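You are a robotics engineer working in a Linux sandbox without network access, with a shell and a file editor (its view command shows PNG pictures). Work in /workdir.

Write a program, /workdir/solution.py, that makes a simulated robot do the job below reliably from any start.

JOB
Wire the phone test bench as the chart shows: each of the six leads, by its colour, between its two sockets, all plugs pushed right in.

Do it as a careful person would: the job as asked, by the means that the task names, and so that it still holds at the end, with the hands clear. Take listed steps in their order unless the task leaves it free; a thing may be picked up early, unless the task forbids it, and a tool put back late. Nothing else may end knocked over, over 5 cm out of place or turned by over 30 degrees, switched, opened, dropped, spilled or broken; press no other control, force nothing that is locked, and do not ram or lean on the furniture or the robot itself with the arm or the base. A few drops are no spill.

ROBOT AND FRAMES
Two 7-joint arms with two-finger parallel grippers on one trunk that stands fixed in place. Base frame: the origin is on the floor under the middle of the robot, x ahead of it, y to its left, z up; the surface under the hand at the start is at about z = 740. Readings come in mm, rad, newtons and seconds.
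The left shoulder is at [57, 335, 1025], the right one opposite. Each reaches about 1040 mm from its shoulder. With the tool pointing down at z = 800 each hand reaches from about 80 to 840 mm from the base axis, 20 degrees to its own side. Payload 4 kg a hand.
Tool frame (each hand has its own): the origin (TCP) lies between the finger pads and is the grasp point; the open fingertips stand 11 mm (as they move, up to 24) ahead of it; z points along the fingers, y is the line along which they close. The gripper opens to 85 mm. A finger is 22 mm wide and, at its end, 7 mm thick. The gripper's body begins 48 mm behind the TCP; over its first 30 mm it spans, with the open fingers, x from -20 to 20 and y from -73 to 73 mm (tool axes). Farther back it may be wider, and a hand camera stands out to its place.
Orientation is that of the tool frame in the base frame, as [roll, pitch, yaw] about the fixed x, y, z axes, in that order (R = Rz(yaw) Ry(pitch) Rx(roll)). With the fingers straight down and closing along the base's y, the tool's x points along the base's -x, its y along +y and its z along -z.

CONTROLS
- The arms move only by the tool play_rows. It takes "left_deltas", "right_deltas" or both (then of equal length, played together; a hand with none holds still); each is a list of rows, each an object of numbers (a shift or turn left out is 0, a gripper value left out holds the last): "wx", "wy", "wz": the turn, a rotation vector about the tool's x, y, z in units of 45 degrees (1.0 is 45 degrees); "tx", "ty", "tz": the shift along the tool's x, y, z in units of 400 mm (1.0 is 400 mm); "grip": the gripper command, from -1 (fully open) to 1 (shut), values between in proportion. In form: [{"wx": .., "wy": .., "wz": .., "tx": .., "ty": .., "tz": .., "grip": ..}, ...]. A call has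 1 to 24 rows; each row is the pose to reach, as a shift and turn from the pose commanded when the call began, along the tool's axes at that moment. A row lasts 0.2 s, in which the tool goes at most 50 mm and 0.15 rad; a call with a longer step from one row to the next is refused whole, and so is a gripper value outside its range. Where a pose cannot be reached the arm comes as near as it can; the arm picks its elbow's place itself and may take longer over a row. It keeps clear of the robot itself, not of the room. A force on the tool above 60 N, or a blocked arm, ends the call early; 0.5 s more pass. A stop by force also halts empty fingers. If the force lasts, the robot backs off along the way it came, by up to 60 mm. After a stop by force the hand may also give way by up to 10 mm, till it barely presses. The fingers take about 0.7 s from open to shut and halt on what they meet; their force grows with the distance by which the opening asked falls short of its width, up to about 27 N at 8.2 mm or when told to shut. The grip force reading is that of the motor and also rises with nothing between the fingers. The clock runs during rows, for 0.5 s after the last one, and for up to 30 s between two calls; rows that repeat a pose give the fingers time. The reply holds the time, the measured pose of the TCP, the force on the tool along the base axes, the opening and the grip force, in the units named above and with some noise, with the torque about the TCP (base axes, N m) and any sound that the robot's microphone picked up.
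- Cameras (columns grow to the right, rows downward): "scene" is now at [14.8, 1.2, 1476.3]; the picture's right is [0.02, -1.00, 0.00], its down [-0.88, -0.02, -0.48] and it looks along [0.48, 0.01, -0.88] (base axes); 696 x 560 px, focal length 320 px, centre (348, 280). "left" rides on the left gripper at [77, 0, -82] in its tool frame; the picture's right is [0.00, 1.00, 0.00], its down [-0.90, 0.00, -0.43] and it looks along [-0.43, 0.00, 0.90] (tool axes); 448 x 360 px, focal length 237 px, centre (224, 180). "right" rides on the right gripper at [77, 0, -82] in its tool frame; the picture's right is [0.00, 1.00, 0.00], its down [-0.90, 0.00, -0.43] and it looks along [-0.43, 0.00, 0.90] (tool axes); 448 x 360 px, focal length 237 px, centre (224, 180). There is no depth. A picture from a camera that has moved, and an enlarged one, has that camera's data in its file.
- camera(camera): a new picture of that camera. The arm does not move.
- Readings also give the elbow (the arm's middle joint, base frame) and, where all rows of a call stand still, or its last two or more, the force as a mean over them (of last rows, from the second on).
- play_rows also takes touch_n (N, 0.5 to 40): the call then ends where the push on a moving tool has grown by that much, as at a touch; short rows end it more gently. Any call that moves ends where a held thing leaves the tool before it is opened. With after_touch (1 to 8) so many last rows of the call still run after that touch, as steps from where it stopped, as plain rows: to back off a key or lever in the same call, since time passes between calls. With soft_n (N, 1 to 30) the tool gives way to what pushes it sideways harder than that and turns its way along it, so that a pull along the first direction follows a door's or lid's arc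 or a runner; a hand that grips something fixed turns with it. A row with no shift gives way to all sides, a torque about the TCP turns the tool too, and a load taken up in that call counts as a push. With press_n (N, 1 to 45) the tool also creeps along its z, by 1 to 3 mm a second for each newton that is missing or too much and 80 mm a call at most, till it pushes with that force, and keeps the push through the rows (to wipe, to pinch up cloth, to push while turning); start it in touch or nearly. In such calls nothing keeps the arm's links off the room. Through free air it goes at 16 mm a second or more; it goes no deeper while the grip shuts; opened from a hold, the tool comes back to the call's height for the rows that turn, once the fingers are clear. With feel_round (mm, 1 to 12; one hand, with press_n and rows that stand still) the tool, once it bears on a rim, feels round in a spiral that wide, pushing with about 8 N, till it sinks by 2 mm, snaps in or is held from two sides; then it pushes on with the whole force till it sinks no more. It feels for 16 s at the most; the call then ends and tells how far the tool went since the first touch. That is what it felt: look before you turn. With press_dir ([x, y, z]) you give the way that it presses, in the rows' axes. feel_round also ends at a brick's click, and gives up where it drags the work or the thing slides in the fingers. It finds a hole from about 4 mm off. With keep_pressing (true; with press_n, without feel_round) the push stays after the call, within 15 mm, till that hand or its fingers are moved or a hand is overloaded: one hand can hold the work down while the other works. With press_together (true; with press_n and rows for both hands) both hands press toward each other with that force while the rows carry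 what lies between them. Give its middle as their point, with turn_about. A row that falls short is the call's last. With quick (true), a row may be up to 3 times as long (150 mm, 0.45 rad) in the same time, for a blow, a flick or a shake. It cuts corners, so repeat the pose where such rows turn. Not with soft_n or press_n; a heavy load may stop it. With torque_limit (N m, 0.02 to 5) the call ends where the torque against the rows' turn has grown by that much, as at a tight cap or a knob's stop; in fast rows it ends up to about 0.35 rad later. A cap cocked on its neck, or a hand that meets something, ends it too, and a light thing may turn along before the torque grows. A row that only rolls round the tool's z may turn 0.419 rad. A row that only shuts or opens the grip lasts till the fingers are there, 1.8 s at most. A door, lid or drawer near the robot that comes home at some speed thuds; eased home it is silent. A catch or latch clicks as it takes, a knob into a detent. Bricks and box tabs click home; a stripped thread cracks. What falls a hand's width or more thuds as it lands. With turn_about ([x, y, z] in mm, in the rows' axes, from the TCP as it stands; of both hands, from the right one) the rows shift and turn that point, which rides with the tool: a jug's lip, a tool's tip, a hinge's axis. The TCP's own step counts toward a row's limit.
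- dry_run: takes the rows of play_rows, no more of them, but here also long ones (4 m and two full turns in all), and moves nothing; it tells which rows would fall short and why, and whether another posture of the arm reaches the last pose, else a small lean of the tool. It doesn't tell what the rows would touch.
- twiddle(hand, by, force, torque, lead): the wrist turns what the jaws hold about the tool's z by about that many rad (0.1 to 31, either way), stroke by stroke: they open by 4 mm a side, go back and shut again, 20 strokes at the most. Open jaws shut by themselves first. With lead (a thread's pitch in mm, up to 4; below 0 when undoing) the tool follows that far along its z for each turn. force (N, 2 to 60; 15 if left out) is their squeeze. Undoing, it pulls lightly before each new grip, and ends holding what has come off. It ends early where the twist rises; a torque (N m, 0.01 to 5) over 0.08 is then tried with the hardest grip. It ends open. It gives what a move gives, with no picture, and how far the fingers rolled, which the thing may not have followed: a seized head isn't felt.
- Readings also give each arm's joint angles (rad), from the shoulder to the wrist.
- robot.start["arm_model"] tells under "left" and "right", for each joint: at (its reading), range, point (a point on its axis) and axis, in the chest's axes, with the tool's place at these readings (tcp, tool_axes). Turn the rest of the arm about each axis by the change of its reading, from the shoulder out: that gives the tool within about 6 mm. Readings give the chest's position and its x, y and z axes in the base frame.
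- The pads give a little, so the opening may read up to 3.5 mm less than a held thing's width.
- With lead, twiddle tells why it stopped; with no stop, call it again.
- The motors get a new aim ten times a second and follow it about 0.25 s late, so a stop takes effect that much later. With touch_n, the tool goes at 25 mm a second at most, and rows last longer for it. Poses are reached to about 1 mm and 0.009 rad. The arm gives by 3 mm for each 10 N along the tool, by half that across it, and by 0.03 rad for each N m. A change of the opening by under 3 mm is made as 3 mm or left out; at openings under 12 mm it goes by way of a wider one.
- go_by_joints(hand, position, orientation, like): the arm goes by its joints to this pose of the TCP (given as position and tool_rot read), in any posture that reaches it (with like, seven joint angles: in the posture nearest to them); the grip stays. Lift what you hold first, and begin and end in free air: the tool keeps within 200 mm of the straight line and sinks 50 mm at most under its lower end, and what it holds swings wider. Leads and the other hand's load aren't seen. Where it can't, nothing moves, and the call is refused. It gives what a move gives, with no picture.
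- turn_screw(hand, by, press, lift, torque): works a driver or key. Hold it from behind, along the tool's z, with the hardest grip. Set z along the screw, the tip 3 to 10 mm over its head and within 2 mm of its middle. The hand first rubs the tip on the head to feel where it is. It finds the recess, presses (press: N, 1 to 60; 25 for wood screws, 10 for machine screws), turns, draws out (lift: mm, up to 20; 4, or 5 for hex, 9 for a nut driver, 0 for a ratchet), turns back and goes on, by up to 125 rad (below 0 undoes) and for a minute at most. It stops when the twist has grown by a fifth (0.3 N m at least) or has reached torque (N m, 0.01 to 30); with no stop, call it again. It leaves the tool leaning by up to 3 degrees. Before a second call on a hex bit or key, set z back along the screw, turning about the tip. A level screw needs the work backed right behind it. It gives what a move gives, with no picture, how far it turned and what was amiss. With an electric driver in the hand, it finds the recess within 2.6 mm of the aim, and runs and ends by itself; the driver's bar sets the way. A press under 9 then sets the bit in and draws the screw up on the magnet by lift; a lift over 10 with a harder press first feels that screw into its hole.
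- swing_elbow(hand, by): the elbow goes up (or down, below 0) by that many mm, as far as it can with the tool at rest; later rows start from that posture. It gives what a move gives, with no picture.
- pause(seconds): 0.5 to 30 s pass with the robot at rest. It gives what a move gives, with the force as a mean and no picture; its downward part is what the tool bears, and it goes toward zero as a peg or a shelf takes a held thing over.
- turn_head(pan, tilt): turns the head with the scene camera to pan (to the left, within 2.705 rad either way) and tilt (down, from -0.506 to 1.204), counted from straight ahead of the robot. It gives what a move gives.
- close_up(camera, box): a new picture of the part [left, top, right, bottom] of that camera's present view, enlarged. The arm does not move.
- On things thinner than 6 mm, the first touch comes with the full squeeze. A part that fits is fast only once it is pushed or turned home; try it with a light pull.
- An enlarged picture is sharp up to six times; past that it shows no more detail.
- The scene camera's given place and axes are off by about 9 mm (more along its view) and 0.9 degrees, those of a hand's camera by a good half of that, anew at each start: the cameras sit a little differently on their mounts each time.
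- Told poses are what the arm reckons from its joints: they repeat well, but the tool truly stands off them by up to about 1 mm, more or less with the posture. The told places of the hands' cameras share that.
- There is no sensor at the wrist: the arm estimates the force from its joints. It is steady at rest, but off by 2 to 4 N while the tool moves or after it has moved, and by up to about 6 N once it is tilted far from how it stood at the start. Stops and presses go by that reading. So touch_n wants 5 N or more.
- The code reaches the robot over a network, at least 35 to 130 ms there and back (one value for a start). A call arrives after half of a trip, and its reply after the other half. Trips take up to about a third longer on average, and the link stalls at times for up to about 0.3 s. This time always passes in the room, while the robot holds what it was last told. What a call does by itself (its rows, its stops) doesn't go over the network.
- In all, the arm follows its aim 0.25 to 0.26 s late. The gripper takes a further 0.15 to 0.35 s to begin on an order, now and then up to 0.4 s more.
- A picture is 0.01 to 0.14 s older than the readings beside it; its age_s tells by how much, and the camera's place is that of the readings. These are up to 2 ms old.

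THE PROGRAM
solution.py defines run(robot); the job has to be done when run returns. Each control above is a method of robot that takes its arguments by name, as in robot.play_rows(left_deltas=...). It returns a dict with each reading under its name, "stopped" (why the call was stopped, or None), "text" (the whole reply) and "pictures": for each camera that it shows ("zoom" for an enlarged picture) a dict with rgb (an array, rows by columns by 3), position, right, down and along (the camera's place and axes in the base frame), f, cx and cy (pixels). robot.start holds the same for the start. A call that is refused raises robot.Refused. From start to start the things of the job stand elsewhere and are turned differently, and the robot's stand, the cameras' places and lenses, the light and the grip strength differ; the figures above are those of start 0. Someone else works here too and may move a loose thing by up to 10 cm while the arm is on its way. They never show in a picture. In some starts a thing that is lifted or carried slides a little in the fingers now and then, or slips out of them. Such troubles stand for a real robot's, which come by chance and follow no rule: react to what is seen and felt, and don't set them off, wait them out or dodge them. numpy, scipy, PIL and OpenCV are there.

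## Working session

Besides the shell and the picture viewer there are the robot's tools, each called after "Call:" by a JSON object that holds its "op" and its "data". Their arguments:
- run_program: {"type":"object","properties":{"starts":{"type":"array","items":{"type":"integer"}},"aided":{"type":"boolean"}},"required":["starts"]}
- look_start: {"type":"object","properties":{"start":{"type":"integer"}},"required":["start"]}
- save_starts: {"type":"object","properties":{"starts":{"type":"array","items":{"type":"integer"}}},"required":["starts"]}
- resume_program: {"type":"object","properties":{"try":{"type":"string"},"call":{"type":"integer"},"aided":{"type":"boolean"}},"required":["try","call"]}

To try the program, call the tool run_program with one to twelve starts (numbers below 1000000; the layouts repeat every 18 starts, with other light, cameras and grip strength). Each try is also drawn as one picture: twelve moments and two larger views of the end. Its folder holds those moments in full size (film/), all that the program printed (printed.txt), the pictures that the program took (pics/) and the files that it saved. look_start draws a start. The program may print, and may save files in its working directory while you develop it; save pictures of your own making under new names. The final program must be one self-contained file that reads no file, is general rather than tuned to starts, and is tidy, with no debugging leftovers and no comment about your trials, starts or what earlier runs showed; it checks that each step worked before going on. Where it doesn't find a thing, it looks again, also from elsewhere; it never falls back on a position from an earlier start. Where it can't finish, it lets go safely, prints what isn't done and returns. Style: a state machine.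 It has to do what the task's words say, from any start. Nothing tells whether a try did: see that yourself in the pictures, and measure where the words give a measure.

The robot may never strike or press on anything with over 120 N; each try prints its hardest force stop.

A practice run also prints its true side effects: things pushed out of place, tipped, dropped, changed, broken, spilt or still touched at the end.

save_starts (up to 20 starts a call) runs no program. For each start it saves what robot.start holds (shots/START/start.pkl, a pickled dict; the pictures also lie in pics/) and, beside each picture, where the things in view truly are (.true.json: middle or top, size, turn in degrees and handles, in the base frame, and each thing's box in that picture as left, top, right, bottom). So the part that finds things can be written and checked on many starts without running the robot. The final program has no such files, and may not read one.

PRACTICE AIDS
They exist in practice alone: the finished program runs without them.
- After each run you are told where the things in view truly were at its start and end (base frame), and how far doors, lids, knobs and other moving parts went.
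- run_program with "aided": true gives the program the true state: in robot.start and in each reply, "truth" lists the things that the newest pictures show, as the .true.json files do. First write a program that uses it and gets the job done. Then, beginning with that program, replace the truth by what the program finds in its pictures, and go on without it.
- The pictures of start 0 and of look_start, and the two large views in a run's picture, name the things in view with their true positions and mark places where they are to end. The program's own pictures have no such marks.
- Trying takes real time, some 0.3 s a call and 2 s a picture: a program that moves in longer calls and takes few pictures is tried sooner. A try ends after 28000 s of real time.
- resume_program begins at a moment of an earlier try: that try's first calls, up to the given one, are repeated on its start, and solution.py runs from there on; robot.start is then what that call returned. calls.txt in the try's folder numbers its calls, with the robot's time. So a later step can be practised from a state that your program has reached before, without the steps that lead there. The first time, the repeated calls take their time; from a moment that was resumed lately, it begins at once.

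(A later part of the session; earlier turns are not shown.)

```bash
cd /workdir/dev; ls; wc -l src/*; cat build.sh; cat src/10_base.py src/20_arm.py
```

```text
an1.py
ba0.py
build.sh
cal0.pkl
dbg.py
e1.py
e2.py
e3.py
e4.py
e5.py
e6.py
e7.py
ep.py
film.py
hb.sh
hy.py
kin0.py
lib0.py
lib1.py
mont.py
pv.py
replay.py
res.py
setup.py
sm.py
src
sub.py
survey.pkl
t1.py
t10.py
t11.py
t12.py
t13.py
t14.py
t15.py
t16.py
t17.py
t18.py
t2.py
t20.py
t21.py
t22.py
t23.py
t24.py
t25.py
t26.py
t27.py
t28.py
t29.py
t3.py
t30.py
t31.py
t32.py
t33.py
t34.py
t35.py
t4.py
t5.py
t6.py
t7.py
t8.py
t9.py
vis0.py
x1.py
x2.py
  216 src/10_base.py
  305 src/20_arm.py
  183 src/30_bench.py
  149 src/40_plugs.py
  149 src/45_table.py
  172 src/50_plan.py
  359 src/55_hand.py
  261 src/60_job.py
 1794 total
#!/bin/bash
cd /workdir/dev
if [ "$1" = final ]; then cat src/*.py | grep -v '#DBG' > ../solution.py; else cat src/*.py dbg.py $1 > ../solution.py; fi
python3 -m py_compile ../solution.py && echo built
"""Wire the phone test bench: six leads, twelve plugs, one plug at a time.

The sockets face up and the plugs lie flat.  A plug is therefore taken by its
sides with the hand leaning back over its cord, turned upright, and pushed in
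with the hand leaning the other way.  Lengths are in mm, in the base frame
unless a name says otherwise.
"""
from collections import Counter, namedtuple
from itertools import product

import cv2
import numpy as np
from scipy import ndimage, sparse
from scipy.optimize import least_squares
from scipy.sparse.csgraph import dijkstra
from scipy.spatial.transform import Rotation

# ---------------------------------------------------------------- the equipment

X, Y, Z = np.eye(3)
TABLE_Z = 740.0

# A plug's frame: origin in the middle of the body's front face, x towards the
# tip, y across its width, z through its thickness.
Shape = namedtuple("Shape", "length width height bevel pin pin_width pin_height")
SHAPES = {
    "banana": Shape(27.9, 11.0, 11.0, 1.8, 16.0, 3.8, 3.8),
    "usb_a": Shape(25.9, 16.0, 8.9, 1.2, 8.8, 12.2, 4.6),
    "usb_c": Shape(25.9, 13.0, 8.9, 1.2, 6.8, 8.6, 2.6),
}
NECK = 9.0   # the length of the sleeve between a plug's body and its cord

# The bench's frame: origin on the table under the row of sockets, y along the row.
Socket = namedtuple("Socket", "kind y z")
SOCKETS = {
    "earth point": Socket("banana", 335.0, 30.0),
    "supply earth": Socket("banana", 245.0, 64.0),
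    "supply minus": Socket("banana", 207.0, 64.0),
    "supply plus": Socket("banana", 169.0, 64.0),
    "supply usb": Socket("usb_a", 128.0, 64.0),
    "meter in": Socket("banana", 39.0, 46.0),
    "meter out": Socket("banana", -9.0, 46.0),
    "tester in": Socket("usb_a", -94.0, 31.5),
    "tester out": Socket("usb_a", -136.0, 31.5),
    "phone plus": Socket("banana", -223.0, 33.0),
    "phone minus": Socket("banana", -265.0, 33.0),
    "phone usb": Socket("usb_c", -319.0, 33.0),
}
Case = namedtuple("Case", "right left back height paint")
CASES = [
    Case(308, 362, 45, 30, (70, 130, 85)),
    Case(104, 266, 125, 64, (205, 205, 195)),
    Case(-32, 62, 105, 46, (70, 70, 72)),
    Case(-156, -75, 65, 32, (100, 80, 160)),
    Case(-352, -198, 125, 33, (120, 125, 132)),
]
CASE_FRONT = -17.0
TABLE_EDGE = -265.0
TABLE_PAINT = (185, 152, 108)

# The wiring chart: each lead's two sockets, and the length of its cord.
Lead = namedtuple("Lead", "sockets length")
CHART = {
    "green": Lead(("earth point", "supply earth"), 250.0),
    "red": Lead(("supply plus", "meter in"), 270.0),
    "white": Lead(("supply usb", "tester in"), 345.0),
    "yellow": Lead(("meter out", "phone plus"), 355.0),
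    "blue": Lead(("tester out", "phone usb"), 315.0),
    "black": Lead(("supply minus", "phone minus"), 590.0),
}
COLOUR_OF = {socket: colour for colour, lead in CHART.items() for socket in lead.sockets}
OTHER_END = {lead.sockets[i]: lead.sockets[1 - i] for lead in CHART.values() for i in (0, 1)}


class Trouble(Exception):
    """A step did not work; the state machine decides how to go on."""


# --------------------------------------------------------------------- geometry

def unit(v):
    v = np.asarray(v, float)
    return v / (np.linalg.norm(v, axis=-1, keepdims=True) + 1e-12)


def turn(axis, degrees):
    return Rotation.from_rotvec(np.radians(degrees) * unit(axis)).as_matrix()


def heading_of(direction):
    return np.degrees(np.arctan2(direction[1], direction[0]))


def axes_from(x, z):
    """Right-handed axes with this x, and z as near to the given one as can be."""
    x = unit(x)
    y = unit(np.cross(z, x))
    return np.column_stack([x, y, np.cross(x, y)])


def rotation_vector(matrix):
    v = np.stack([matrix[..., 2, 1] - matrix[..., 1, 2], matrix[..., 0, 2] - matrix[..., 2, 0],
                  matrix[..., 1, 0] - matrix[..., 0, 1]], -1)
    cosine = np.trace(matrix, axis1=-2, axis2=-1) - 1
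    return unit(v) * np.arctan2(np.linalg.norm(v, axis=-1), cosine)[..., None]


class Pose:
    """A position p and axes R."""

    def __init__(self, p, R):
        self.p, self.R = np.asarray(p, float), np.asarray(R, float)

    def __matmul__(self, other):
        return Pose(self.p + self.R @ other.p, self.R @ other.R)

    def __add__(self, shift):
        return Pose(self.p + shift, self.R)

    def __sub__(self, shift):
        return Pose(self.p - shift, self.R)

    def inverse(self):
        return Pose(-self.R.T @ self.p, self.R.T)

    def at(self, *points):
        """Where a point, given as x, y, z, or an array of points of this frame is."""
        return self.p + np.asarray(points if len(points) == 3 else points[0], float) @ self.R.T

    def steps_to(self, other, stride, swing):
        """Evenly spaced poses up to the other one, or that many if swing is None."""
        twist = Rotation.from_matrix(self.R.T @ other.R).as_rotvec()
        count = stride if swing is None else int(np.ceil(max(
            np.linalg.norm(other.p - self.p) / stride, np.linalg.norm(twist) / swing, 1e-3)))
        shares = np.arange(1, count + 1) / count
        turns = Rotation.from_rotvec(shares[:, None] * twist).as_matrix()
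        return [Pose(self.p + s * (other.p - self.p), self.R @ T) for s, T in zip(shares, turns)]


DOWN = axes_from(-X, -Z)


# --------------------------------------------------------------------- pictures

class Picture:
    """A picture with its camera's pose, which can be set right by a calibration."""

    def __init__(self, data, error=np.zeros(6)):
        self.data = data
        self.rgb = np.asarray(data["rgb"])[..., :3]
        self.focal, self.centre = data["f"], np.array([data["cx"], data["cy"]])
        self.size = np.array(self.rgb.shape[1::-1])
        axes = np.column_stack([data["right"], data["down"], data["along"]])
        self.told = Pose(data["position"], Rotation.from_matrix(axes).as_matrix())
        self.pose = self.told @ Pose(error[:3], Rotation.from_rotvec(error[3:]).as_matrix())

    def project(self, points):
        local = (np.asarray(points, float) - self.pose.p) @ self.pose.R
        return self.focal * local[..., :2] / np.maximum(local[..., 2:], 1.0) + self.centre

    def shows(self, points, border=0.0):
        pixels = self.project(points)
        return np.all((pixels > border) & (pixels < self.size - border), axis=-1)

    def mm_per_pixel(self, point):
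        return (point - self.pose.p) @ self.pose.R[:, 2] / self.focal

    def sample(self, points, image=None):
        """The image's values where a two-dimensional array of points appears."""
        return sample(self.rgb if image is None else image, self.project(points))


def sample(image, pixels):
    where = (pixels - 0.5).astype(np.float32)
    return cv2.remap(image, where, None, cv2.INTER_LINEAR, borderMode=cv2.BORDER_REPLICATE)


def level_grid(corner, size, step):
    """Points of a level rectangle; the first index runs along x, the second along y."""
    xs, ys = np.arange(0, size[0] + 1e-6, step), np.arange(0, size[1] + 1e-6, step)
    return corner + xs[:, None, None] * X + ys[None, :, None] * Y


def edge_field(image, blur, floor):
    """Each pixel's edge direction as (cos 2a, sin 2a), of length near 1 on a clear edge."""
    smooth = cv2.GaussianBlur(np.sqrt(image.astype(np.float32)), (0, 0), blur)
    down, right = np.gradient(smooth, axis=(0, 1))
    field = np.stack([(right ** 2 - down ** 2).sum(-1), (2 * right * down).sum(-1)], -1)
    return field / (np.linalg.norm(field, axis=-1, keepdims=True) + floor)


class Cameras:
    """Takes pictures and keeps what is known of each camera's mounting error."""

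    def __init__(self, robot):
        self.robot = robot
        self.error = {name: np.zeros(6) for name in ("scene", "left", "right")}
        self.gain = {name: np.ones(3) for name in self.error}

    def whole(self, name):
        return Picture(self.robot.camera(camera=name)["pictures"][name], self.error[name])

    def enlarge(self, name, view, points):
        """A close-up of the part of that camera's present view that holds the points."""
        pixels = view.project(points)
        low, high = pixels.min(0), pixels.max(0)
        half = view.size * np.clip(np.max((high - low) / view.size), 1 / 6, 1) / 2
        middle = np.clip((low + high) / 2, half, view.size - half)
        box = [round(float(v), 1) for v in np.r_[middle - half, middle + half]]
        return Picture(self.robot.close_up(camera=name, box=box)["pictures"]["zoom"], self.error[name])


def cube_round(point, half):
    return point + np.array(list(product((-1, 1), repeat=3))) * half


# ------------------------------------------------------------- arms and the room

FINGER_END = 23.5     # how far the nearly shut fingertips stand ahead of the TCP
FINGER_HALF = 11.0    # half a finger's width
OPENING = 14.0        # how much wider than a plug the fingers come down
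PARKING = np.array([-1.1, 0.3, -0.6, 1.4, 0.17, 1.5, 1.3])   # out of the head camera's way
JOINT_ROOM = np.array([1.0, 1.0, 1.0, 2.5, 1.0, 1.5, 1.0])   # weights of the joints' margins


def hand_balls(gap):
    """Balls (x, y, z, radius) in the tool frame that cover the hand; the fingertips first."""
    half = gap / 2
    fingers = [(7, half + 4, 19.5, 4), (6, half + 7, 10, 6.5), (6, half + 7, -5, 7),
               (6, half + 11, -22, 10), (4, half + 25, -27, 10), (5, half / 2 + 42, -46, 13),
               (4, half / 4 + 55, -66, 12)]
    balls = [(sx * x, sy * y, z, r) for x, y, z, r in fingers for sx in (-1, 1) for sy in (-1, 1)]
    for side in (-1, 1):
        balls += [(0, 20 * side, -66, 22), (-44, 9 * side, -92, 14), (-44, 9 * side, -110, 14),
                  (56, 24 * side, -152, 28)]
    balls += [(0, 0, -95, 34), (0, 0, -125, 39), (0, 0, -165, 41), (0, 0, -210, 46), (0, 0, -255, 48),
              (81, 0, -98, 19), (55, 0, -113, 11)]
    return np.array(balls, float)


class Chain:
    """An arm's kinematics, for one posture or for an array of them."""

    def __init__(self, start, name):
        model = start["arm_model"][name]
        chest = Pose(start["chest position"], np.array(start["chest axes"]).T)
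        self.rest, self.limits = np.array(model["at"]), np.array(model["range"])
        self.points, self.axes = chest.at(model["point"]), unit(np.array(model["axis"]) @ chest.R.T)
        self.tool = chest @ Pose(model["tcp"], Rotation.from_matrix(np.array(model["tool_axes"]).T).as_matrix())
        self.cross = np.array([np.cross(axis, -np.eye(3)) for axis in self.axes])

    def forward(self, q):
        """The tool's position and axes, and each joint's point and axis."""
        change = (np.asarray(q, float) - self.rest)[..., None, None]
        turns = np.eye(3) + np.sin(change) * self.cross + (1 - np.cos(change)) * (self.cross @ self.cross)
        R = np.broadcast_to(np.eye(3), change.shape[:-3] + (3, 3))
        shift, points, axes = 0.0, [], []
        for i in range(7):
            points.append(R @ self.points[i] + shift)
            axes.append(R @ self.axes[i])
            R = R @ turns[..., i, :, :]
            shift = points[-1] - R @ self.points[i]
        return R @ self.tool.p + shift, R @ self.tool.R, np.stack(points, -2), np.stack(axes, -2)

    def solve(self, q, p, R, rounds, bounded=False):
        """Least joint motion to a pose, as the arm does it: postures, and how far they miss."""
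        for _ in range(rounds):
            at, axes_now, points, axes = self.forward(q)
            columns = np.concatenate([np.cross(axes, at[..., None, :] - points) / 300, axes], -1)
            miss = np.concatenate([(p - at) / 300, rotation_vector(R @ axes_now.swapaxes(-1, -2))], -1)
            normal = columns.swapaxes(-1, -2) @ columns + 5e-4 * np.eye(6)
            step = (columns @ np.linalg.solve(normal, miss[..., None]))[..., 0]
            q = q + step / np.maximum(1, 2 * np.abs(step).max(-1, keepdims=True))
            if bounded:
                q = np.clip(q, *self.limits.T)
        return q, np.linalg.norm(miss, axis=-1)

    def margin(self, q):
        """How far a posture is from the joints' ends and from a straight elbow (rad)."""
        room = np.minimum(q - self.limits[:, 0], self.limits[:, 1] - q) * JOINT_ROOM
        return np.minimum(room.min(-1), q[..., 3] - 0.3)

    def balls(self, q):
        """Balls that cover the upper arm and the forearm."""
        points = self.forward(q)[2]
        shoulder, elbow, wrist = points[..., 1:2, :], points[..., 3:4, :], points[..., 5:6, :]
        shares = np.array([[0.35], [0.68], [1.0]])
        centres = np.concatenate([shoulder + shares * (elbow - shoulder), elbow + shares * (wrist - elbow)], -2)
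        return centres, np.full(6, 58.0)


class Room:
    """What hands and arms have to keep clear of, as boxes (low corner, high corner)."""

    def __init__(self):
        self.boxes = np.array([[(-90, -90, 0), (90, 90, 1600)]], float)

    def furnish(self, origin, plugged):
        """Put in the instruments, the standing plugs, the chart and the next workplaces."""
        boxes = [[(CASE_FRONT, c.right, 0), (c.back, c.left, c.height)] for c in CASES]
        boxes += [[(78, 108, 0), (108, 166, 80)], [(40, -352, 0), (125, -198, 47)],
                  [(170, -1500, 0), (500, -620, 320)], [(150, 560, 0), (500, 1500, 320)],
                  [(TABLE_EDGE, 545, 0), (500, 1500, 50)], [(-90, 590, 0), (500, 1500, 230)],
                  [(-110, -1500, 0), (500, -600, 80)]]
        boxes += [[(125 + step, -310, 0), (500, 340, 50 + 1.75 * step)] for step in range(0, 150, 30)]
        for name in plugged:
            socket = SOCKETS[name]
            boxes.append([(-6, socket.y - 8, 0), (6, socket.y + 8, socket.z + 42)])
        self.boxes = np.concatenate([self.boxes[:1], np.array(boxes, float) + origin])

    def clearance(self, centres, radii, table=True):
        """The least gap between the balls (last axis but one of centres) and the room."""
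        flat = centres.reshape(-1, 3)
        low, high = flat.min(0) - radii.max() - 60, flat.max(0) + radii.max() + 60
        gaps = centres[..., 2] - TABLE_Z if table else np.full(centres.shape[:-1], 1e3)
        for box in self.boxes[np.all((self.boxes[:, 0] < high) & (self.boxes[:, 1] > low), axis=1)]:
            outside = np.maximum(np.maximum(box[0] - centres, centres - box[1]), 0)
            gaps = np.minimum(gaps, np.sqrt((outside ** 2).sum(-1)))
        return (gaps - radii).min(-1)

    def hand_clearance(self, p, R, gap):
        """The same for a hand at these poses; its fingers may come down to the table."""
        balls = hand_balls(gap)
        centres = p[..., None, :] + balls[:, :3] @ R.swapaxes(-1, -2)
        return np.minimum(self.clearance(centres[..., :12, :], balls[:12, 3], table=False),
                          self.clearance(centres[..., 12:, :], balls[12:, 3]))


class Arm:
    """One arm: its readings, the pose last commanded, and its moves."""

    def __init__(self, robot, name, room, cameras):
        self.robot, self.name, self.room, self.cameras = robot, name, room, cameras
        self.side = 1 if name == "left" else -1
        self.chain = Chain(robot.start, name)
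        self.reading = robot.start
        self.aim = self.pose
        self.first_picture = robot.start["pictures"][name]
        self.mount = self.pose.inverse() @ Picture(self.first_picture).told
        self.other = None
        self.parked = False
        self.snapped = False   # whether a plug has been heard to snap home

    @property
    def pose(self):
        rot = Rotation.from_euler("xyz", self.reading[self.name + "_tool_rot"])
        return Pose(self.reading[self.name + "_position"], rot.as_matrix())

    @property
    def joints(self):
        return np.array(self.reading[self.name + "_joint angles"])

    @property
    def gap(self):
        return self.reading[self.name + "_finger_gap"]

    @property
    def force(self):
        return np.array(self.reading[self.name + "_wrist_force"])

    def play(self, poses, gap=None, **options):
        """Go through the poses, one a row; returns why the arm stopped short, or None."""
        for first in range(0, len(poses), 20):
            part, rows = poses[first:first + 20], []
            for pose in part:
                step = self.aim.inverse() @ pose
                values = np.r_[step.p / 400, Rotation.from_matrix(step.R).as_rotvec() / (np.pi / 4)]
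                rows.append(dict(zip(("tx", "ty", "tz", "wx", "wy", "wz"), map(float, values))))
                if gap is not None:
                    rows[-1]["grip"] = float(np.clip(1 - gap / 42.5, -1, 1))
            self.reading = self.robot.play_rows(**{self.name + "_deltas": rows}, **options)
            self.parked = False
            self.snapped |= "snap" in str(self.reading.get("heard"))
            self.aim = self.pose if self.reading["stopped"] else part[-1]
            if self.reading["stopped"]:
                return self.reading["stopped"]
        return None

    def rows_through(self, stations, stride, swing):
        poses = [self.aim]
        for station in stations:
            poses += poses[-1].steps_to(station, stride, swing)
        return poses[1:]

    def move(self, *stations, stride=30.0, swing=0.12, rest=1, gap=None, **options):
        """Move in straight lines through free air, and make sure of having arrived."""
        stop = self.play(self.rows_through(stations, stride, swing) + [stations[-1]] * rest, gap, **options)
        if stop or np.linalg.norm(self.pose.p - stations[-1].p) > 8:
            self.aim = self.pose
            raise Trouble(f"the {self.name} arm did not arrive: {stop or 'out of reach'}")

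    def press(self, pose):
        """Aim at a pose just past a contact; the arm's own give makes the force."""
        self.play(self.rows_through([pose], 1.5, 0.03) + [pose] * 2)

    def set_gap(self, gap):
        self.play([self.aim], gap)

    def look(self, points):
        """A close-up of the points from the hand's camera, and the tool's pose in it."""
        camera = self.pose @ self.mount
        view = dict(self.first_picture, position=camera.p, **dict(zip(("right", "down", "along"), camera.R.T)))
        picture = self.cameras.enlarge(self.name, Picture(view, self.cameras.error[self.name]), points)
        return picture, picture.told @ self.mount.inverse()

    def body_clearance(self, q):
        """The least gap between the arm's links and the room or the other arm."""
        centres, radii = self.chain.balls(q)
        p, R = self.chain.forward(q)[:2]
        hand = p[..., None, :] + np.array([[0, 0, -60.0], [0, 0, -170]]) @ R.swapaxes(-1, -2)
        others = np.vstack([self.other.chain.balls(self.other.joints)[0], self.other.chain.points[:2],
                            self.other.pose.at([(0, 0, -30), (0, 0, -160)])])
        apart = np.linalg.norm(np.concatenate([centres, hand], -2)[..., None, :] - others, axis=-1)
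        return np.minimum(self.room.clearance(centres, radii), apart.min((-1, -2)) - 140)

    def postures(self, p, R, count):
        """Up to count elbow-up postures for each pose: the postures and their poses' indices."""
        rng = np.random.default_rng(count)
        seeds = rng.uniform([-1.2, 0.4, -1.7, 1.0, -2.6, -1.6, -2.6], [1.2, 1.4, 0.7, 2.3, 2.6, 1.6, 2.6],
                            (len(p) * count, 7))
        index = np.repeat(np.arange(len(p)), count)
        q, miss = self.chain.solve(seeds, p[index], R[index], 14, True)
        elbow = self.chain.forward(q)[2][:, 3]
        good = (miss < 2e-3) & (q[:, 1] > 0.15) & (np.abs(q[:, 2]) < 2.0) & (self.chain.margin(q) > 0.08)
        good &= (elbow[:, 2] > TABLE_Z + 270) & (elbow[:, 1] * self.side > 0)
        return q[good], index[good]

    def swing_is_clear(self, start, end):
        """Whether going by the joints from one posture to another keeps off the room."""
        q = start + np.linspace(0, 1, 25)[:, None] * (end - start)
        p, R = self.chain.forward(q)[:2]
        hand, body = self.room.hand_clearance(p, R, 40.0), self.body_clearance(q)
        lowest = min(p[0, 2], p[-1, 2], TABLE_Z + 200) - 15
        return (hand.min() > min(hand[0], hand[-1], 30) - 8 and p[:, 2].min() > lowest
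                and body.min() > min(body[0] - 2, 0))

    def swing(self, posture, depth=0):
        """Go by the joints, in several legs where the arm refuses a long one."""
        p, R = self.chain.forward(posture)[:2]
        angles = Rotation.from_matrix(R).as_euler("xyz")
        try:
            self.reading = self.robot.go_by_joints(hand=self.name, position=p.tolist(),
                                                   orientation=angles.tolist(), like=posture.tolist())
        except self.robot.Refused as refusal:
            if depth == 3:
                raise Trouble(f"the {self.name} arm refuses: {refusal}") from None
            self.swing((self.joints + posture) / 2, depth + 1)
            self.swing(posture, depth + 1)
            return
        self.parked = False
        self.aim = self.pose if self.reading["stopped"] else Pose(p, R)
        if self.reading["stopped"]:
            raise Trouble(f"the {self.name} arm was stopped: {self.reading['stopped']}")

    def raised(self, posture):
        """The posture after lifting the hand to well above everything on the table."""
        p, R = self.chain.forward(posture)[:2]
        for height in np.linspace(p[2], max(p[2], TABLE_Z + 300), 6):
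            higher, miss = self.chain.solve(posture, np.r_[p[:2], height], R, 4)
            if miss > 0.01 or self.chain.margin(higher) < 0.03 or self.body_clearance(higher) < 2:
                break
            posture = higher
        return posture

    def can_follow(self, poses, gap):
        """Whether the arm can go through the poses from where it is, with the hand off the room."""
        q = self.joints
        for pose in poses:
            q, miss = self.chain.solve(q, pose.p, pose.R, 3)
            if (miss > 0.01 or self.chain.margin(q) < 0.02 or self.body_clearance(q) < 0
                    or self.room.hand_clearance(pose.p, pose.R, gap) < 1):
                return False
        return True

    def withdraw(self):
        """Draw the fingers out of any loop of cord, along their axis and feeling for a snag."""
        back = -self.aim.R[:, 2]
        for direction in (back, unit(back + Z), Z):
            goal = self.aim + 90 * direction
            if self.can_follow(self.aim.steps_to(goal, 4, None), self.gap):
                stop = self.play(self.rows_through([goal], 5, 0.1), touch_n=9)
                note('  withdraw', direction, stop, self.force)  #DBG
                if not stop:
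                    return

    def travel(self, posture):
        """Go to a posture through free air, high over the cords, by the first way that is clear."""
        here, high_here, high_there = self.joints, self.raised(self.joints), self.raised(posture)
        low_here, low_there = (int(self.chain.forward(q)[0][2] < TABLE_Z + 170) for q in (here, posture))
        tucked = (high_here + high_there) / 2 - np.array([0, 0.45, 0, 0, 0, 0, 0])
        detours = tucked + np.random.default_rng(0).normal(size=(60, 7)) * np.linspace(0, 0.7, 60)[:, None]
        ways = [[high_here] * low_here + [high_there] * low_there, [high_here, high_there]]
        ways += [[high_here, q, high_there] for q in detours if self.chain.margin(q) > 0.05]
        for way in ways:
            legs = [here] + way + [posture]
            if all(self.swing_is_clear(a, b) for a, b in zip(legs, legs[1:])):
                for leg in legs[1:]:
                    if np.abs(leg - self.joints).max() > 0.02:
                        self.swing(leg)
                return
        raise Trouble(f"no clear way for the {self.name} arm")

    def reach(self, pose):
        """Travel to a pose in the handiest posture; False if there is none."""
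        q = self.postures(pose.p[None], pose.R[None], 60)[0]
        q = q[self.body_clearance(q) > 15] if len(q) else q
        if not len(q) or self.room.hand_clearance(pose.p, pose.R, 85.0) < 25:
            return False
        effort = np.abs(q - self.joints).max(1) - 2 * np.minimum(self.chain.margin(q), 0.3)
        try:
            self.travel(q[np.argmin(effort)])
        except Trouble:
            return False
        return True

    def park(self):
        if not self.parked:
            self.travel(PARKING)
            self.parked = True
```

```bash
cd /workdir/dev; cat src/50_plan.py
```

```text
# ------------------------------------------------------------ planning a transfer

HOVER = 80.0          # how high over its grasp the hand arrives and looks
CORD_START = (-45.0, 0.0, 0.0)   # where a cord begins to bend, in its plug's frame
Transfer = namedtuple("Transfer", "cost arm plug socket lean grasp carry seat posture")


def upright_frame(plug):
    """A lying plug's frame turned so that z is its upper side, and its width in that frame."""
    shape, axis = SHAPES[plug.kind], plug.pose.R[:, 0]
    level = axes_from(axis, Z)
    if plug.kind == "banana":
        return Pose(plug.pose.p, level), shape.width
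    roll = np.degrees(np.arctan2(plug.pose.R[:, 1] @ level[:, 2], plug.pose.R[:, 1] @ level[:, 1]))
    roll = (roll + 90) % 180 - 90
    on_edge = abs(roll) > 60
    roll -= 90 * np.sign(roll) * on_edge
    return Pose(plug.pose.p, level @ turn(X, np.clip(0.5 * roll, -10, 10))), shape.height if on_edge else shape.width


def grasp_pose(frame, lean, floor):
    """The tool's pose on a plug: leaning back over the cord, the fingertips just behind the face."""
    sine, cosine = np.sin(np.radians(lean)), np.cos(np.radians(lean))
    axes = axes_from((cosine, 0, sine), (sine, 0, -cosine))
    tips = np.array([-3 - FINGER_HALF * cosine, 0, FINGER_HALF * sine - 5.5])
    pose = frame @ Pose(tips - FINGER_END * axes[:, 2], axes)
    corners = pose.at([(x, y, FINGER_END) for x in (-FINGER_HALF, FINGER_HALF) for y in (-16, 16)])
    return pose + Z * max(floor - corners[:, 2].min(), 0)


class Planner:
    """Chooses the arm, the lean of the hand and the posture for taking a plug to a socket."""

    def __init__(self, arms, room, bench, table):
        self.arms, self.room, self.bench, self.table = arms, room, bench, table
        self.offered = {colour: [] for colour in CHART}   # laying spots that have had their turn

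    def carry(self, grasp, held, seat, way):
        """Poses from lifting a plug to holding it upright in front of its socket.

        Half way, the hand has made a share of its swing and leans by some degrees: the way.
        """
        lifted = grasp + Z * 50
        front = (seat + 30 * (seat.R[:, 2] + Z)) @ held.inverse()
        heading = heading_of(np.cross(Z, lifted.R[:, 1]))
        swing = (heading_of(np.cross(Z, front.R[:, 1])) - heading + 180) % 360 - 180
        middle = (lifted.p + front.p) / 2
        middle[0] = min(middle[0], self.bench.origin[0] - 75)
        middle[2] = max(lifted.p[2], front.p[2])
        return [lifted, Pose(middle, turn(Z, heading + way[0] * swing) @ turn(Y, way[1]) @ turn(X, 180)), front]

    def seats(self, plug, width, socket):
        """The plug's poses in the socket that are worth trying, each with its cost."""
        shape = SHAPES[plug.kind]
        if plug.kind == "banana":
            yaws = [(yaw, abs(yaw) / 60) for yaw in (0, -25, 25, -50, 50, -80, 80)]
        else:
            yaws = [(0, 0), (180, 2)] if width == shape.width else [(-90, 1), (90, 1)]
        return [(Pose(self.bench.place(socket), turn(Z, yaw + self.bench.yaw) @ axes_from(-Z, -X)), cost)
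                for yaw, cost in yaws]

    def options(self, plug, socket, floor, way):
        """Transfers for which the hand has room, as yet without an arm."""
        frame, width = upright_frame(plug)
        for (seat, cost), lean in product(self.seats(plug, width, socket), (45, 37, 53, 30, 61)):
            grasp = grasp_pose(frame, lean, floor)
            held = grasp.inverse() @ frame
            carry = self.carry(grasp, held, seat, way)
            seated = seat @ held.inverse()
            stations = [grasp + Z * HOVER, grasp] + carry + [seated + Z * 22, seated]
            path = stations[:1]
            for station, count in zip(stations[1:], (2, 1, 5, 5, 1, 1)):
                path += path[-1].steps_to(station, count, None)
            p, R = np.array([pose.p for pose in path]), np.array([pose.R for pose in path])
            room = min(self.room.hand_clearance(p[:3], R[:3], width + OPENING).min(),
                       self.room.hand_clearance(p[3:], R[3:], width + 6).min())
            if room > 1.5:
                cost += abs(lean - 45) / 16 + max(8 - room, 0) / 3
                yield Transfer(cost, None, plug, socket, lean, grasp, carry, seat, None), p, R

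    def best(self, plug, socket, arm=None):
        """The best transfer, or None.  A given arm is to go on from the posture it is in."""
        found, floor = [], self.table.floor_beside(plug)
        for way in ((0.5, 0), (0, 40), (1, -40), (0.5, 45), (0.5, -45)):
            found += filter(None, [self.best_by_way(plug, socket, floor, arm, way)])
            if found and found[-1].cost < 2.5:
                break
        return min(found, key=lambda transfer: transfer.cost, default=None)

    def best_by_way(self, plug, socket, floor, arm, way):
        options = list(self.options(plug, socket, floor, way))
        if not options:
            return None
        p, R = np.array([o[1] for o in options]), np.array([o[2] for o in options])
        best = None
        for candidate in [arm] if arm else self.arms:
            if arm:
                index = np.arange(len(options))
                start = arm.chain.solve(np.tile(arm.joints, (len(index), 1)), p[:, 0], R[:, 0], 8)[0]
            else:
                start, index = candidate.postures(p[:, 0], R[:, 0], 300 // len(options) + 10)
            if not len(start):
                continue
            q, margin, room = start, np.full(len(start), 0.4), np.full(len(start), 60.0)
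            for step in range(p.shape[1]):
                q, miss = candidate.chain.solve(q, p[index, step], R[index, step], 3)
                margin = np.minimum(margin, np.where(miss < 0.02, candidate.chain.margin(q), -1))
                room = np.minimum(room, candidate.body_clearance(q))
            costs = np.array([options[i][0].cost for i in index]) + 20 * (0.4 - margin) ** 2 + (60 - room) / 40
            costs += 0.3 * (start[:, 5] < 0) + 0.1 * np.abs(start - PARKING).max(1)
            costs[(margin < (0.02 if arm else 0.08)) | (room < 10)] = np.inf
            i = costs.argmin()
            if costs[i] < (best.cost if best else np.inf):
                best = options[index[i]][0]._replace(cost=float(costs[i]), arm=candidate, posture=start[i])
        return best

    def stays_handy(self, free, socket, cord_starts):
        """Whether a lead's free plug can still be taken to the socket once its other end has gone this way.

        A cord that is nearly taut also swings the plug round, to point away from the other end.
        """
        frame, length = upright_frame(free)[0], CHART[free.colour].length
        for start in cord_starts:
            away = (frame.p - start) * (1, 1, 0)
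            reach = np.sqrt(max(length ** 2 - (start[2] - frame.p[2]) ** 2, 0))
            if np.linalg.norm(away) > reach:
                frame = Pose(frame.p - away + reach * unit(away), axes_from(away, Z))
        frames = [Pose(frame.p, turn(Z, slew) @ frame.R) for slew in (-8, 8)]
        if np.linalg.norm(away) > 0.75 * reach:
            frames.append(Pose(frame.p, axes_from(unit(away) - 0.25 * X, Z)))
        note('  free', frame.p - self.bench.origin, [round(heading_of(f.R[:, 0])) for f in frames], [bool(self.best(free._replace(pose=f), socket)) for f in frames])  #DBG
        return all(self.best(free._replace(pose=frame), socket) for frame in frames)

    def laying_spots(self, socket, side):
        """Where best to lay the free plug of a lead that goes into this socket; rather to one side.

        Spots at which the plug can be taken even if it comes to lie askew go first.
        """
        colour, spots, second_best = COLOUR_OF[socket], [], []
        other = OTHER_END[socket]
        length, foot = CHART[colour].length, self.bench.origin + (0, SOCKETS[socket].y, 5)
        for share, heading in product((0.85, 0.7, 0.55), range(100, 261, 8)):
            frame = Pose(foot + share * length * turn(Z, heading)[:, 0], turn(Z, heading))
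            x, y, _ = frame.p - self.bench.origin
            if TABLE_EDGE + 45 < x < -110 and abs(y) < 440:
                used = sum(np.linalg.norm(frame.p - spot) < 60 for spot in self.offered[colour])
                cost = (abs(x + 170) / 40 + 10 * (0.85 - share) + (side * frame.R[1, 0] < 0) + 2 * used
                        + 8 * max(0.6 - abs(frame.R[1, 0]), 0) + self.table.clutter(colour, frame, (-45, 15), 25) / 150)
                spots.append((cost, frame))
        for _, frame in sorted(spots, key=lambda spot: spot[0])[:10]:
            handy = [self.best(Plug(colour, SOCKETS[other].kind, frame @ Pose(np.zeros(3), turn(Z, slew)), 1.0), other)
                     for slew in (-20, 20)]
            if all(handy):
                self.offered[colour].append(frame.p)
                yield frame.p
            elif any(handy):
                second_best.append(frame.p)
        for spot in second_best:
            self.offered[colour].append(spot)
            yield spot

    def pinches(self, colour, plugs):
        """Upright poses of a hand in which it can pinch a lead's cord, the best first."""
        found = []
        for piece, flip in product(self.table.cord_pieces(colour), (0, 180)):
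            pose = Pose(np.r_[piece.p[:2], self.bench.origin[2] + FINGER_END + 0.8], turn(Z, flip) @ piece.R @ DOWN)
            room = self.room.hand_clearance(pose.p, pose.R, 4 + OPENING)
            from_plug = min((np.linalg.norm(plug.pose.p - piece.p) for plug in plugs), default=70)
            if room > 2 and from_plug > 45:
                found.append((max(12 - room, 0) / 3 + abs(from_plug - 70) / 40
                              + self.table.clutter(colour, piece, (-12, 12), 17) / 20, pose))
        return [pose for _, pose in sorted(found, key=lambda pinch: pinch[0])]
```

```bash
cd /workdir/dev; cat src/60_job.py
```

```text
# ---------------------------------------------------------------------- the job

# Leads that lie close to the instruments come first, while no plugs stand in the hand's way.
RANKS = {"red": 0.0, "yellow": 0.2, "white": 0.4, "blue": 0.6, "green": 0.8, "black": 3.0}
LAST = "earth point"   # begun here, the short earth lead leaves its other plug close to the supply
PATIENCE = 12   # how many setbacks a lead is given
HEAD_POSES = ((0.0, 0.95), (0.15, 0.8), (-0.15, 1.1))


class Job:
    """The state machine: each state does its step and returns the next state."""

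    def __init__(self, robot):
        self.robot, self.room, self.cameras = robot, Room(), Cameras(robot)
        self.arms = [Arm(robot, name, self.room, self.cameras) for name in ("left", "right")]
        self.arms[0].other, self.arms[1].other = self.arms[1], self.arms[0]
        self.bench = self.table = self.planner = None
        self.plugged = {}            # socket: the Handling that put its plug in
        self.felt_home = set()       # sockets whose plugs were doubted, and pushed again
        self.plugs, self.cords = {}, {}
        self.colour = self.handling = None
        self.setbacks = Counter()
        self.false_starts = Counter()   # how often a first plug had to come out of a socket again
        self.awkward = []            # where plugs lay that gave trouble

    def run(self, state):
        while state:
            try:
                state = state()
            except (Trouble, self.robot.Refused, ValueError, cv2.error) as trouble:
                print(trouble)
                if not isinstance(trouble, Trouble): note(_tb.format_exc())  #DBG
                note('TROUBLE', trouble, len(self.robot.log))  #DBG
                self.setbacks[self.colour] += 1
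                state = self.recover if self.setbacks[self.colour] < PATIENCE + 3 else None
        self.finish()

    def sockets_of(self, colour, plugged):
        return [name for name in CHART[colour].sockets if (name in self.plugged) == plugged]

    def park(self):
        for arm in self.arms:
            arm.park()

    # ---- finding things and deciding

    def survey(self):
        """Find the bench, and calibrate the three cameras on its sockets."""
        self.park()
        pan, tilt = HEAD_POSES[self.setbacks[None] % len(HEAD_POSES)]
        self.robot.turn_head(pan=pan, tilt=tilt)
        self.bench = Bench(self.cameras)
        self.bench.survey_from_head()
        self.room.furnish(self.bench.origin, self.plugged)
        for arm in self.arms:
            self.bench.survey_from_hand(arm)
            arm.park()
        note('bench', self.bench.origin, self.bench.misfit)  #DBG
        self.table = Table(self.cameras, self.bench)
        self.planner = Planner(self.arms, self.room, self.bench, self.table)
        return self.inspect

    def inspect(self):
        """See how the leads lie now, and choose the next one: a begun one, or else one that lies on top."""
        self.park()
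        self.handling = None
        self.room.furnish(self.bench.origin, self.plugged)
        waiting = [colour for colour in CHART if self.sockets_of(colour, False) and self.setbacks[colour] < PATIENCE]
        if not waiting:
            return self.verify
        self.table.look()
        self.plugs = {colour: self.table.loose_plugs(colour, self.plugged) for colour in waiting}
        note('plugs', {c: [(p.pose.p - self.bench.origin).round().tolist() + [round(heading_of(p.pose.R[:, 0])), round(p.score, 2)] for p in P] for c, P in self.plugs.items() if self.sockets_of(c, True)})  #DBG
        cords = {colour: self.table.trace(colour, [plug.pose.at(-2, 0, 0) for plug in plugs])
                 for colour, plugs in self.plugs.items() if len(plugs) == 2}

        def rank(colour):
            covered = sum(self.table.lies_on(other, colour, cords) for other in cords if colour in set(cords) - {other})
            return RANKS[colour] + 4 * covered + 1.5 * self.setbacks[colour] - 14 * len(self.sockets_of(colour, True))

        self.colour = min(waiting, key=rank)
        return self.choose if self.plugs[self.colour] else self.search

    def search(self):
        """Look for the lead's plugs with the hands' cameras."""
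        for arm in self.arms:
            axes = turn(Y, -10) @ DOWN @ arm.mount.R
            for yaw in (0, 30, -30):
                camera = Pose(self.bench.origin + (-130, 220 * arm.side, 440), turn(Z, yaw) @ axes)
                if arm.reach(camera @ arm.mount.inverse()):
                    self.table.look(arm.name)
                    self.plugs[self.colour] = self.table.loose_plugs(self.colour, self.plugged)
                    note('  search', arm.name, yaw, len(self.plugs[self.colour]), len(self.robot.log))  #DBG
                    arm.park()
                    break
            if self.plugs[self.colour]:
                return self.choose
        self.table.look()
        return self.choose

    def choose(self):
        """Choose a plug and its socket.  Where no plug can be taken, the lead has to be moved."""
        plugs, sockets = self.plugs[self.colour], self.sockets_of(self.colour, False)
        best, least = None, np.inf
        for plug, socket in product(plugs, sockets):
            troubles = sum(np.linalg.norm(plug.pose.p - place) < 25 for place in self.awkward)
            transfer = self.planner.best(plug, socket) if troubles < 2 and plug.kind == SOCKETS[socket].kind else None
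            if transfer:
                crossed = any((other.pose.p[1] - plug.pose.p[1]) * (SOCKETS[name].y - SOCKETS[socket].y) < 0
                              for other in plugs for name in sockets)
                cost = transfer.cost + 3 * crossed + 2 * (troubles + self.false_starts[socket] + (socket == LAST))
                if cost < least:
                    best, least = transfer, cost
        if best is None:
            self.setbacks[self.colour] += 1
            self.awkward.clear()
            return self.tug if len(sockets) == 2 else self.unplug
        note('==', best.plug.colour, best.socket, best.arm.name, best.lean, round(best.cost, 1), best.plug.pose.p - self.bench.origin, round(heading_of(best.plug.pose.R[:, 0])), 'floor', round(self.table.floor_beside(best.plug) - self.bench.origin[2], 1), 'call', len(self.robot.log), self.robot.clock)  #DBG
        self.handling = Handling(best, self.planner)
        self.plugs[self.colour] = [plug for plug in plugs if plug is not best.plug]
        return self.pick

    # ---- one plug

    def pick(self):
        """Measure the plug from close by and grip it, from another posture if that is needed."""
        handling = self.handling
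        handling.arm.travel(handling.transfer.posture)
        handling.measure()
        transfer = self.planner.best(handling.plug, handling.socket, handling.arm)
        if transfer is None:
            handling.arm.park()
            transfer = self.planner.best(handling.plug, handling.socket)
            note('  replanned', transfer and (transfer.arm.name, transfer.lean, transfer.cost))  #DBG
            if transfer is None:
                self.awkward.append(handling.plug.pose.p)
                raise Trouble(f"the {self.colour} plug lies awkwardly")
            handling = self.handling = Handling(transfer, self.planner)
            handling.arm.travel(transfer.posture)
        handling.grip(transfer)
        return self.carry

    def carry(self):
        """Bring the plug to its socket.  A first plug must leave the other one where it can be taken."""
        handling = self.handling
        other = OTHER_END[handling.socket]
        handy = other in self.plugged or any(self.planner.stays_handy(free, other, handling.cord_starts())
                                             for free in self.plugs[self.colour])
        handling.carry()
        return self.insert if handy else self.lay_out

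    def lay_out(self):
        socket = self.handling.socket
        side = sum(plug.pose.p[1] - self.bench.place(socket)[1] for plug in self.plugs[self.colour])
        self.handling.lay_out(self.planner.laying_spots(socket, side))
        return self.insert

    def insert(self):
        self.handling.line_up()
        self.handling.feel_rim()
        self.handling.find_hole()
        self.handling.push_home()
        self.felt_home.clear()
        self.awkward.clear()
        return self.release

    def release(self):
        self.plugged[self.handling.socket] = self.handling
        self.handling.let_go()
        return self.inspect

    # ---- putting things right

    def tug(self):
        """Pinch the cord of a lead whose plugs cannot be taken, and draw it to the open table."""
        for pose in self.planner.pinches(self.colour, self.plugs[self.colour])[:16]:
            arm = self.arms[int(pose.p[1] < 0)]
            arm.other.park()
            behind = pose.p[0] - self.bench.origin[0]
            goal = pose + X * (-170 - behind if behind > -120 else 60)
            stations = [pose, pose + 30 * Z, goal + 30 * Z, goal + 3 * Z]
            if arm.reach(pose + 150 * Z) and arm.can_follow([pose + 80 * Z] + stations, 4 + OPENING):
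                note('== tug', self.colour, arm.name, pose.p - self.bench.origin, round(heading_of(pose.R[:, 0])), 'call', len(self.robot.log), self.robot.clock)  #DBG
                arm.move(pose + 15 * Z, stride=15, gap=4 + OPENING, rest=2)
                arm.play(arm.rows_through([pose], 3, 0.1) + [pose], touch_n=7)
                arm.set_gap(0)
                note('  pinched', arm.gap)  #DBG
                if arm.gap < 0.8:
                    raise Trouble(f"the fingers missed the {self.colour} cord")
                arm.move(*stations[1:], stride=8, touch_n=SNAG)
                arm.set_gap(4 + OPENING)
                arm.withdraw()
                return self.inspect
        raise Trouble(f"the {self.colour} lead cannot be taken anywhere")

    def take_again(self, socket):
        self.colour, self.handling = COLOUR_OF[socket], self.plugged[socket]
        self.handling.regrip()
        del self.plugged[socket]
        self.room.furnish(self.bench.origin, self.plugged)
        self.handling.check_hold()

    def unplug(self):
        """Take a lead's first plug out again, in order to lay the other one where it can be taken."""
        note('== unplug', self.colour, 'call', len(self.robot.log), self.robot.clock)  #DBG
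        socket = self.sockets_of(self.colour, True)[0]
        self.take_again(socket)
        self.handling.pull_out()
        self.false_starts[socket] += 1
        if self.false_starts[socket] % 3 == 0:
            raise Trouble(f"the {self.colour} lead is better begun at its other end")
        return self.lay_out

    def verify(self):
        """Look at every plug once more.  One that does not look home is gripped and pushed again."""
        whole = self.cameras.whole("scene")
        for socket, handling in list(self.plugged.items()):
            if socket not in self.felt_home:
                picture = self.cameras.enlarge("scene", whole, cube_round(self.bench.place(socket) + 15 * Z, 30))
                if not handling.looks_home(Sight(picture, COLOUR_OF[socket], self.cameras.gain["scene"])):
                    note('== doubt', socket, 'call', len(self.robot.log), self.robot.clock)  #DBG
                    self.felt_home.add(socket)
                    self.take_again(socket)
                    handling.push(19)
                    if handling.height > 2:
                        handling.push_home()
                    return self.release
        return None

    def recover(self):
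        """Put down what is held, open the fingers and get the hands out from among the cords."""
        handling = self.handling
        if handling and handling.let_go_at is None:
            self.awkward.append(handling.plug.pose.p)
            handling.put_back()
        self.handling = None
        for arm in self.arms:
            if not arm.parked:
                arm.set_gap(max(arm.gap, 26))
                arm.withdraw()
        return self.inspect if self.planner else self.survey

    def finish(self):
        """Leave the hands open and clear, and say what is not done."""
        for arm in self.arms:
            try:
                if not arm.parked:
                    arm.set_gap(30)
                    arm.withdraw()
                    arm.park()
            except (Trouble, self.robot.Refused) as trouble:
                print(trouble)
        undone = [f"{COLOUR_OF[name]} lead in {name}" for name in SOCKETS if name not in self.plugged]
        print("Not done: " + "; ".join(undone) if undone else "All twelve plugs are in.")


def run(robot):
    job = Job(robot)
    job.run(job.survey)
```

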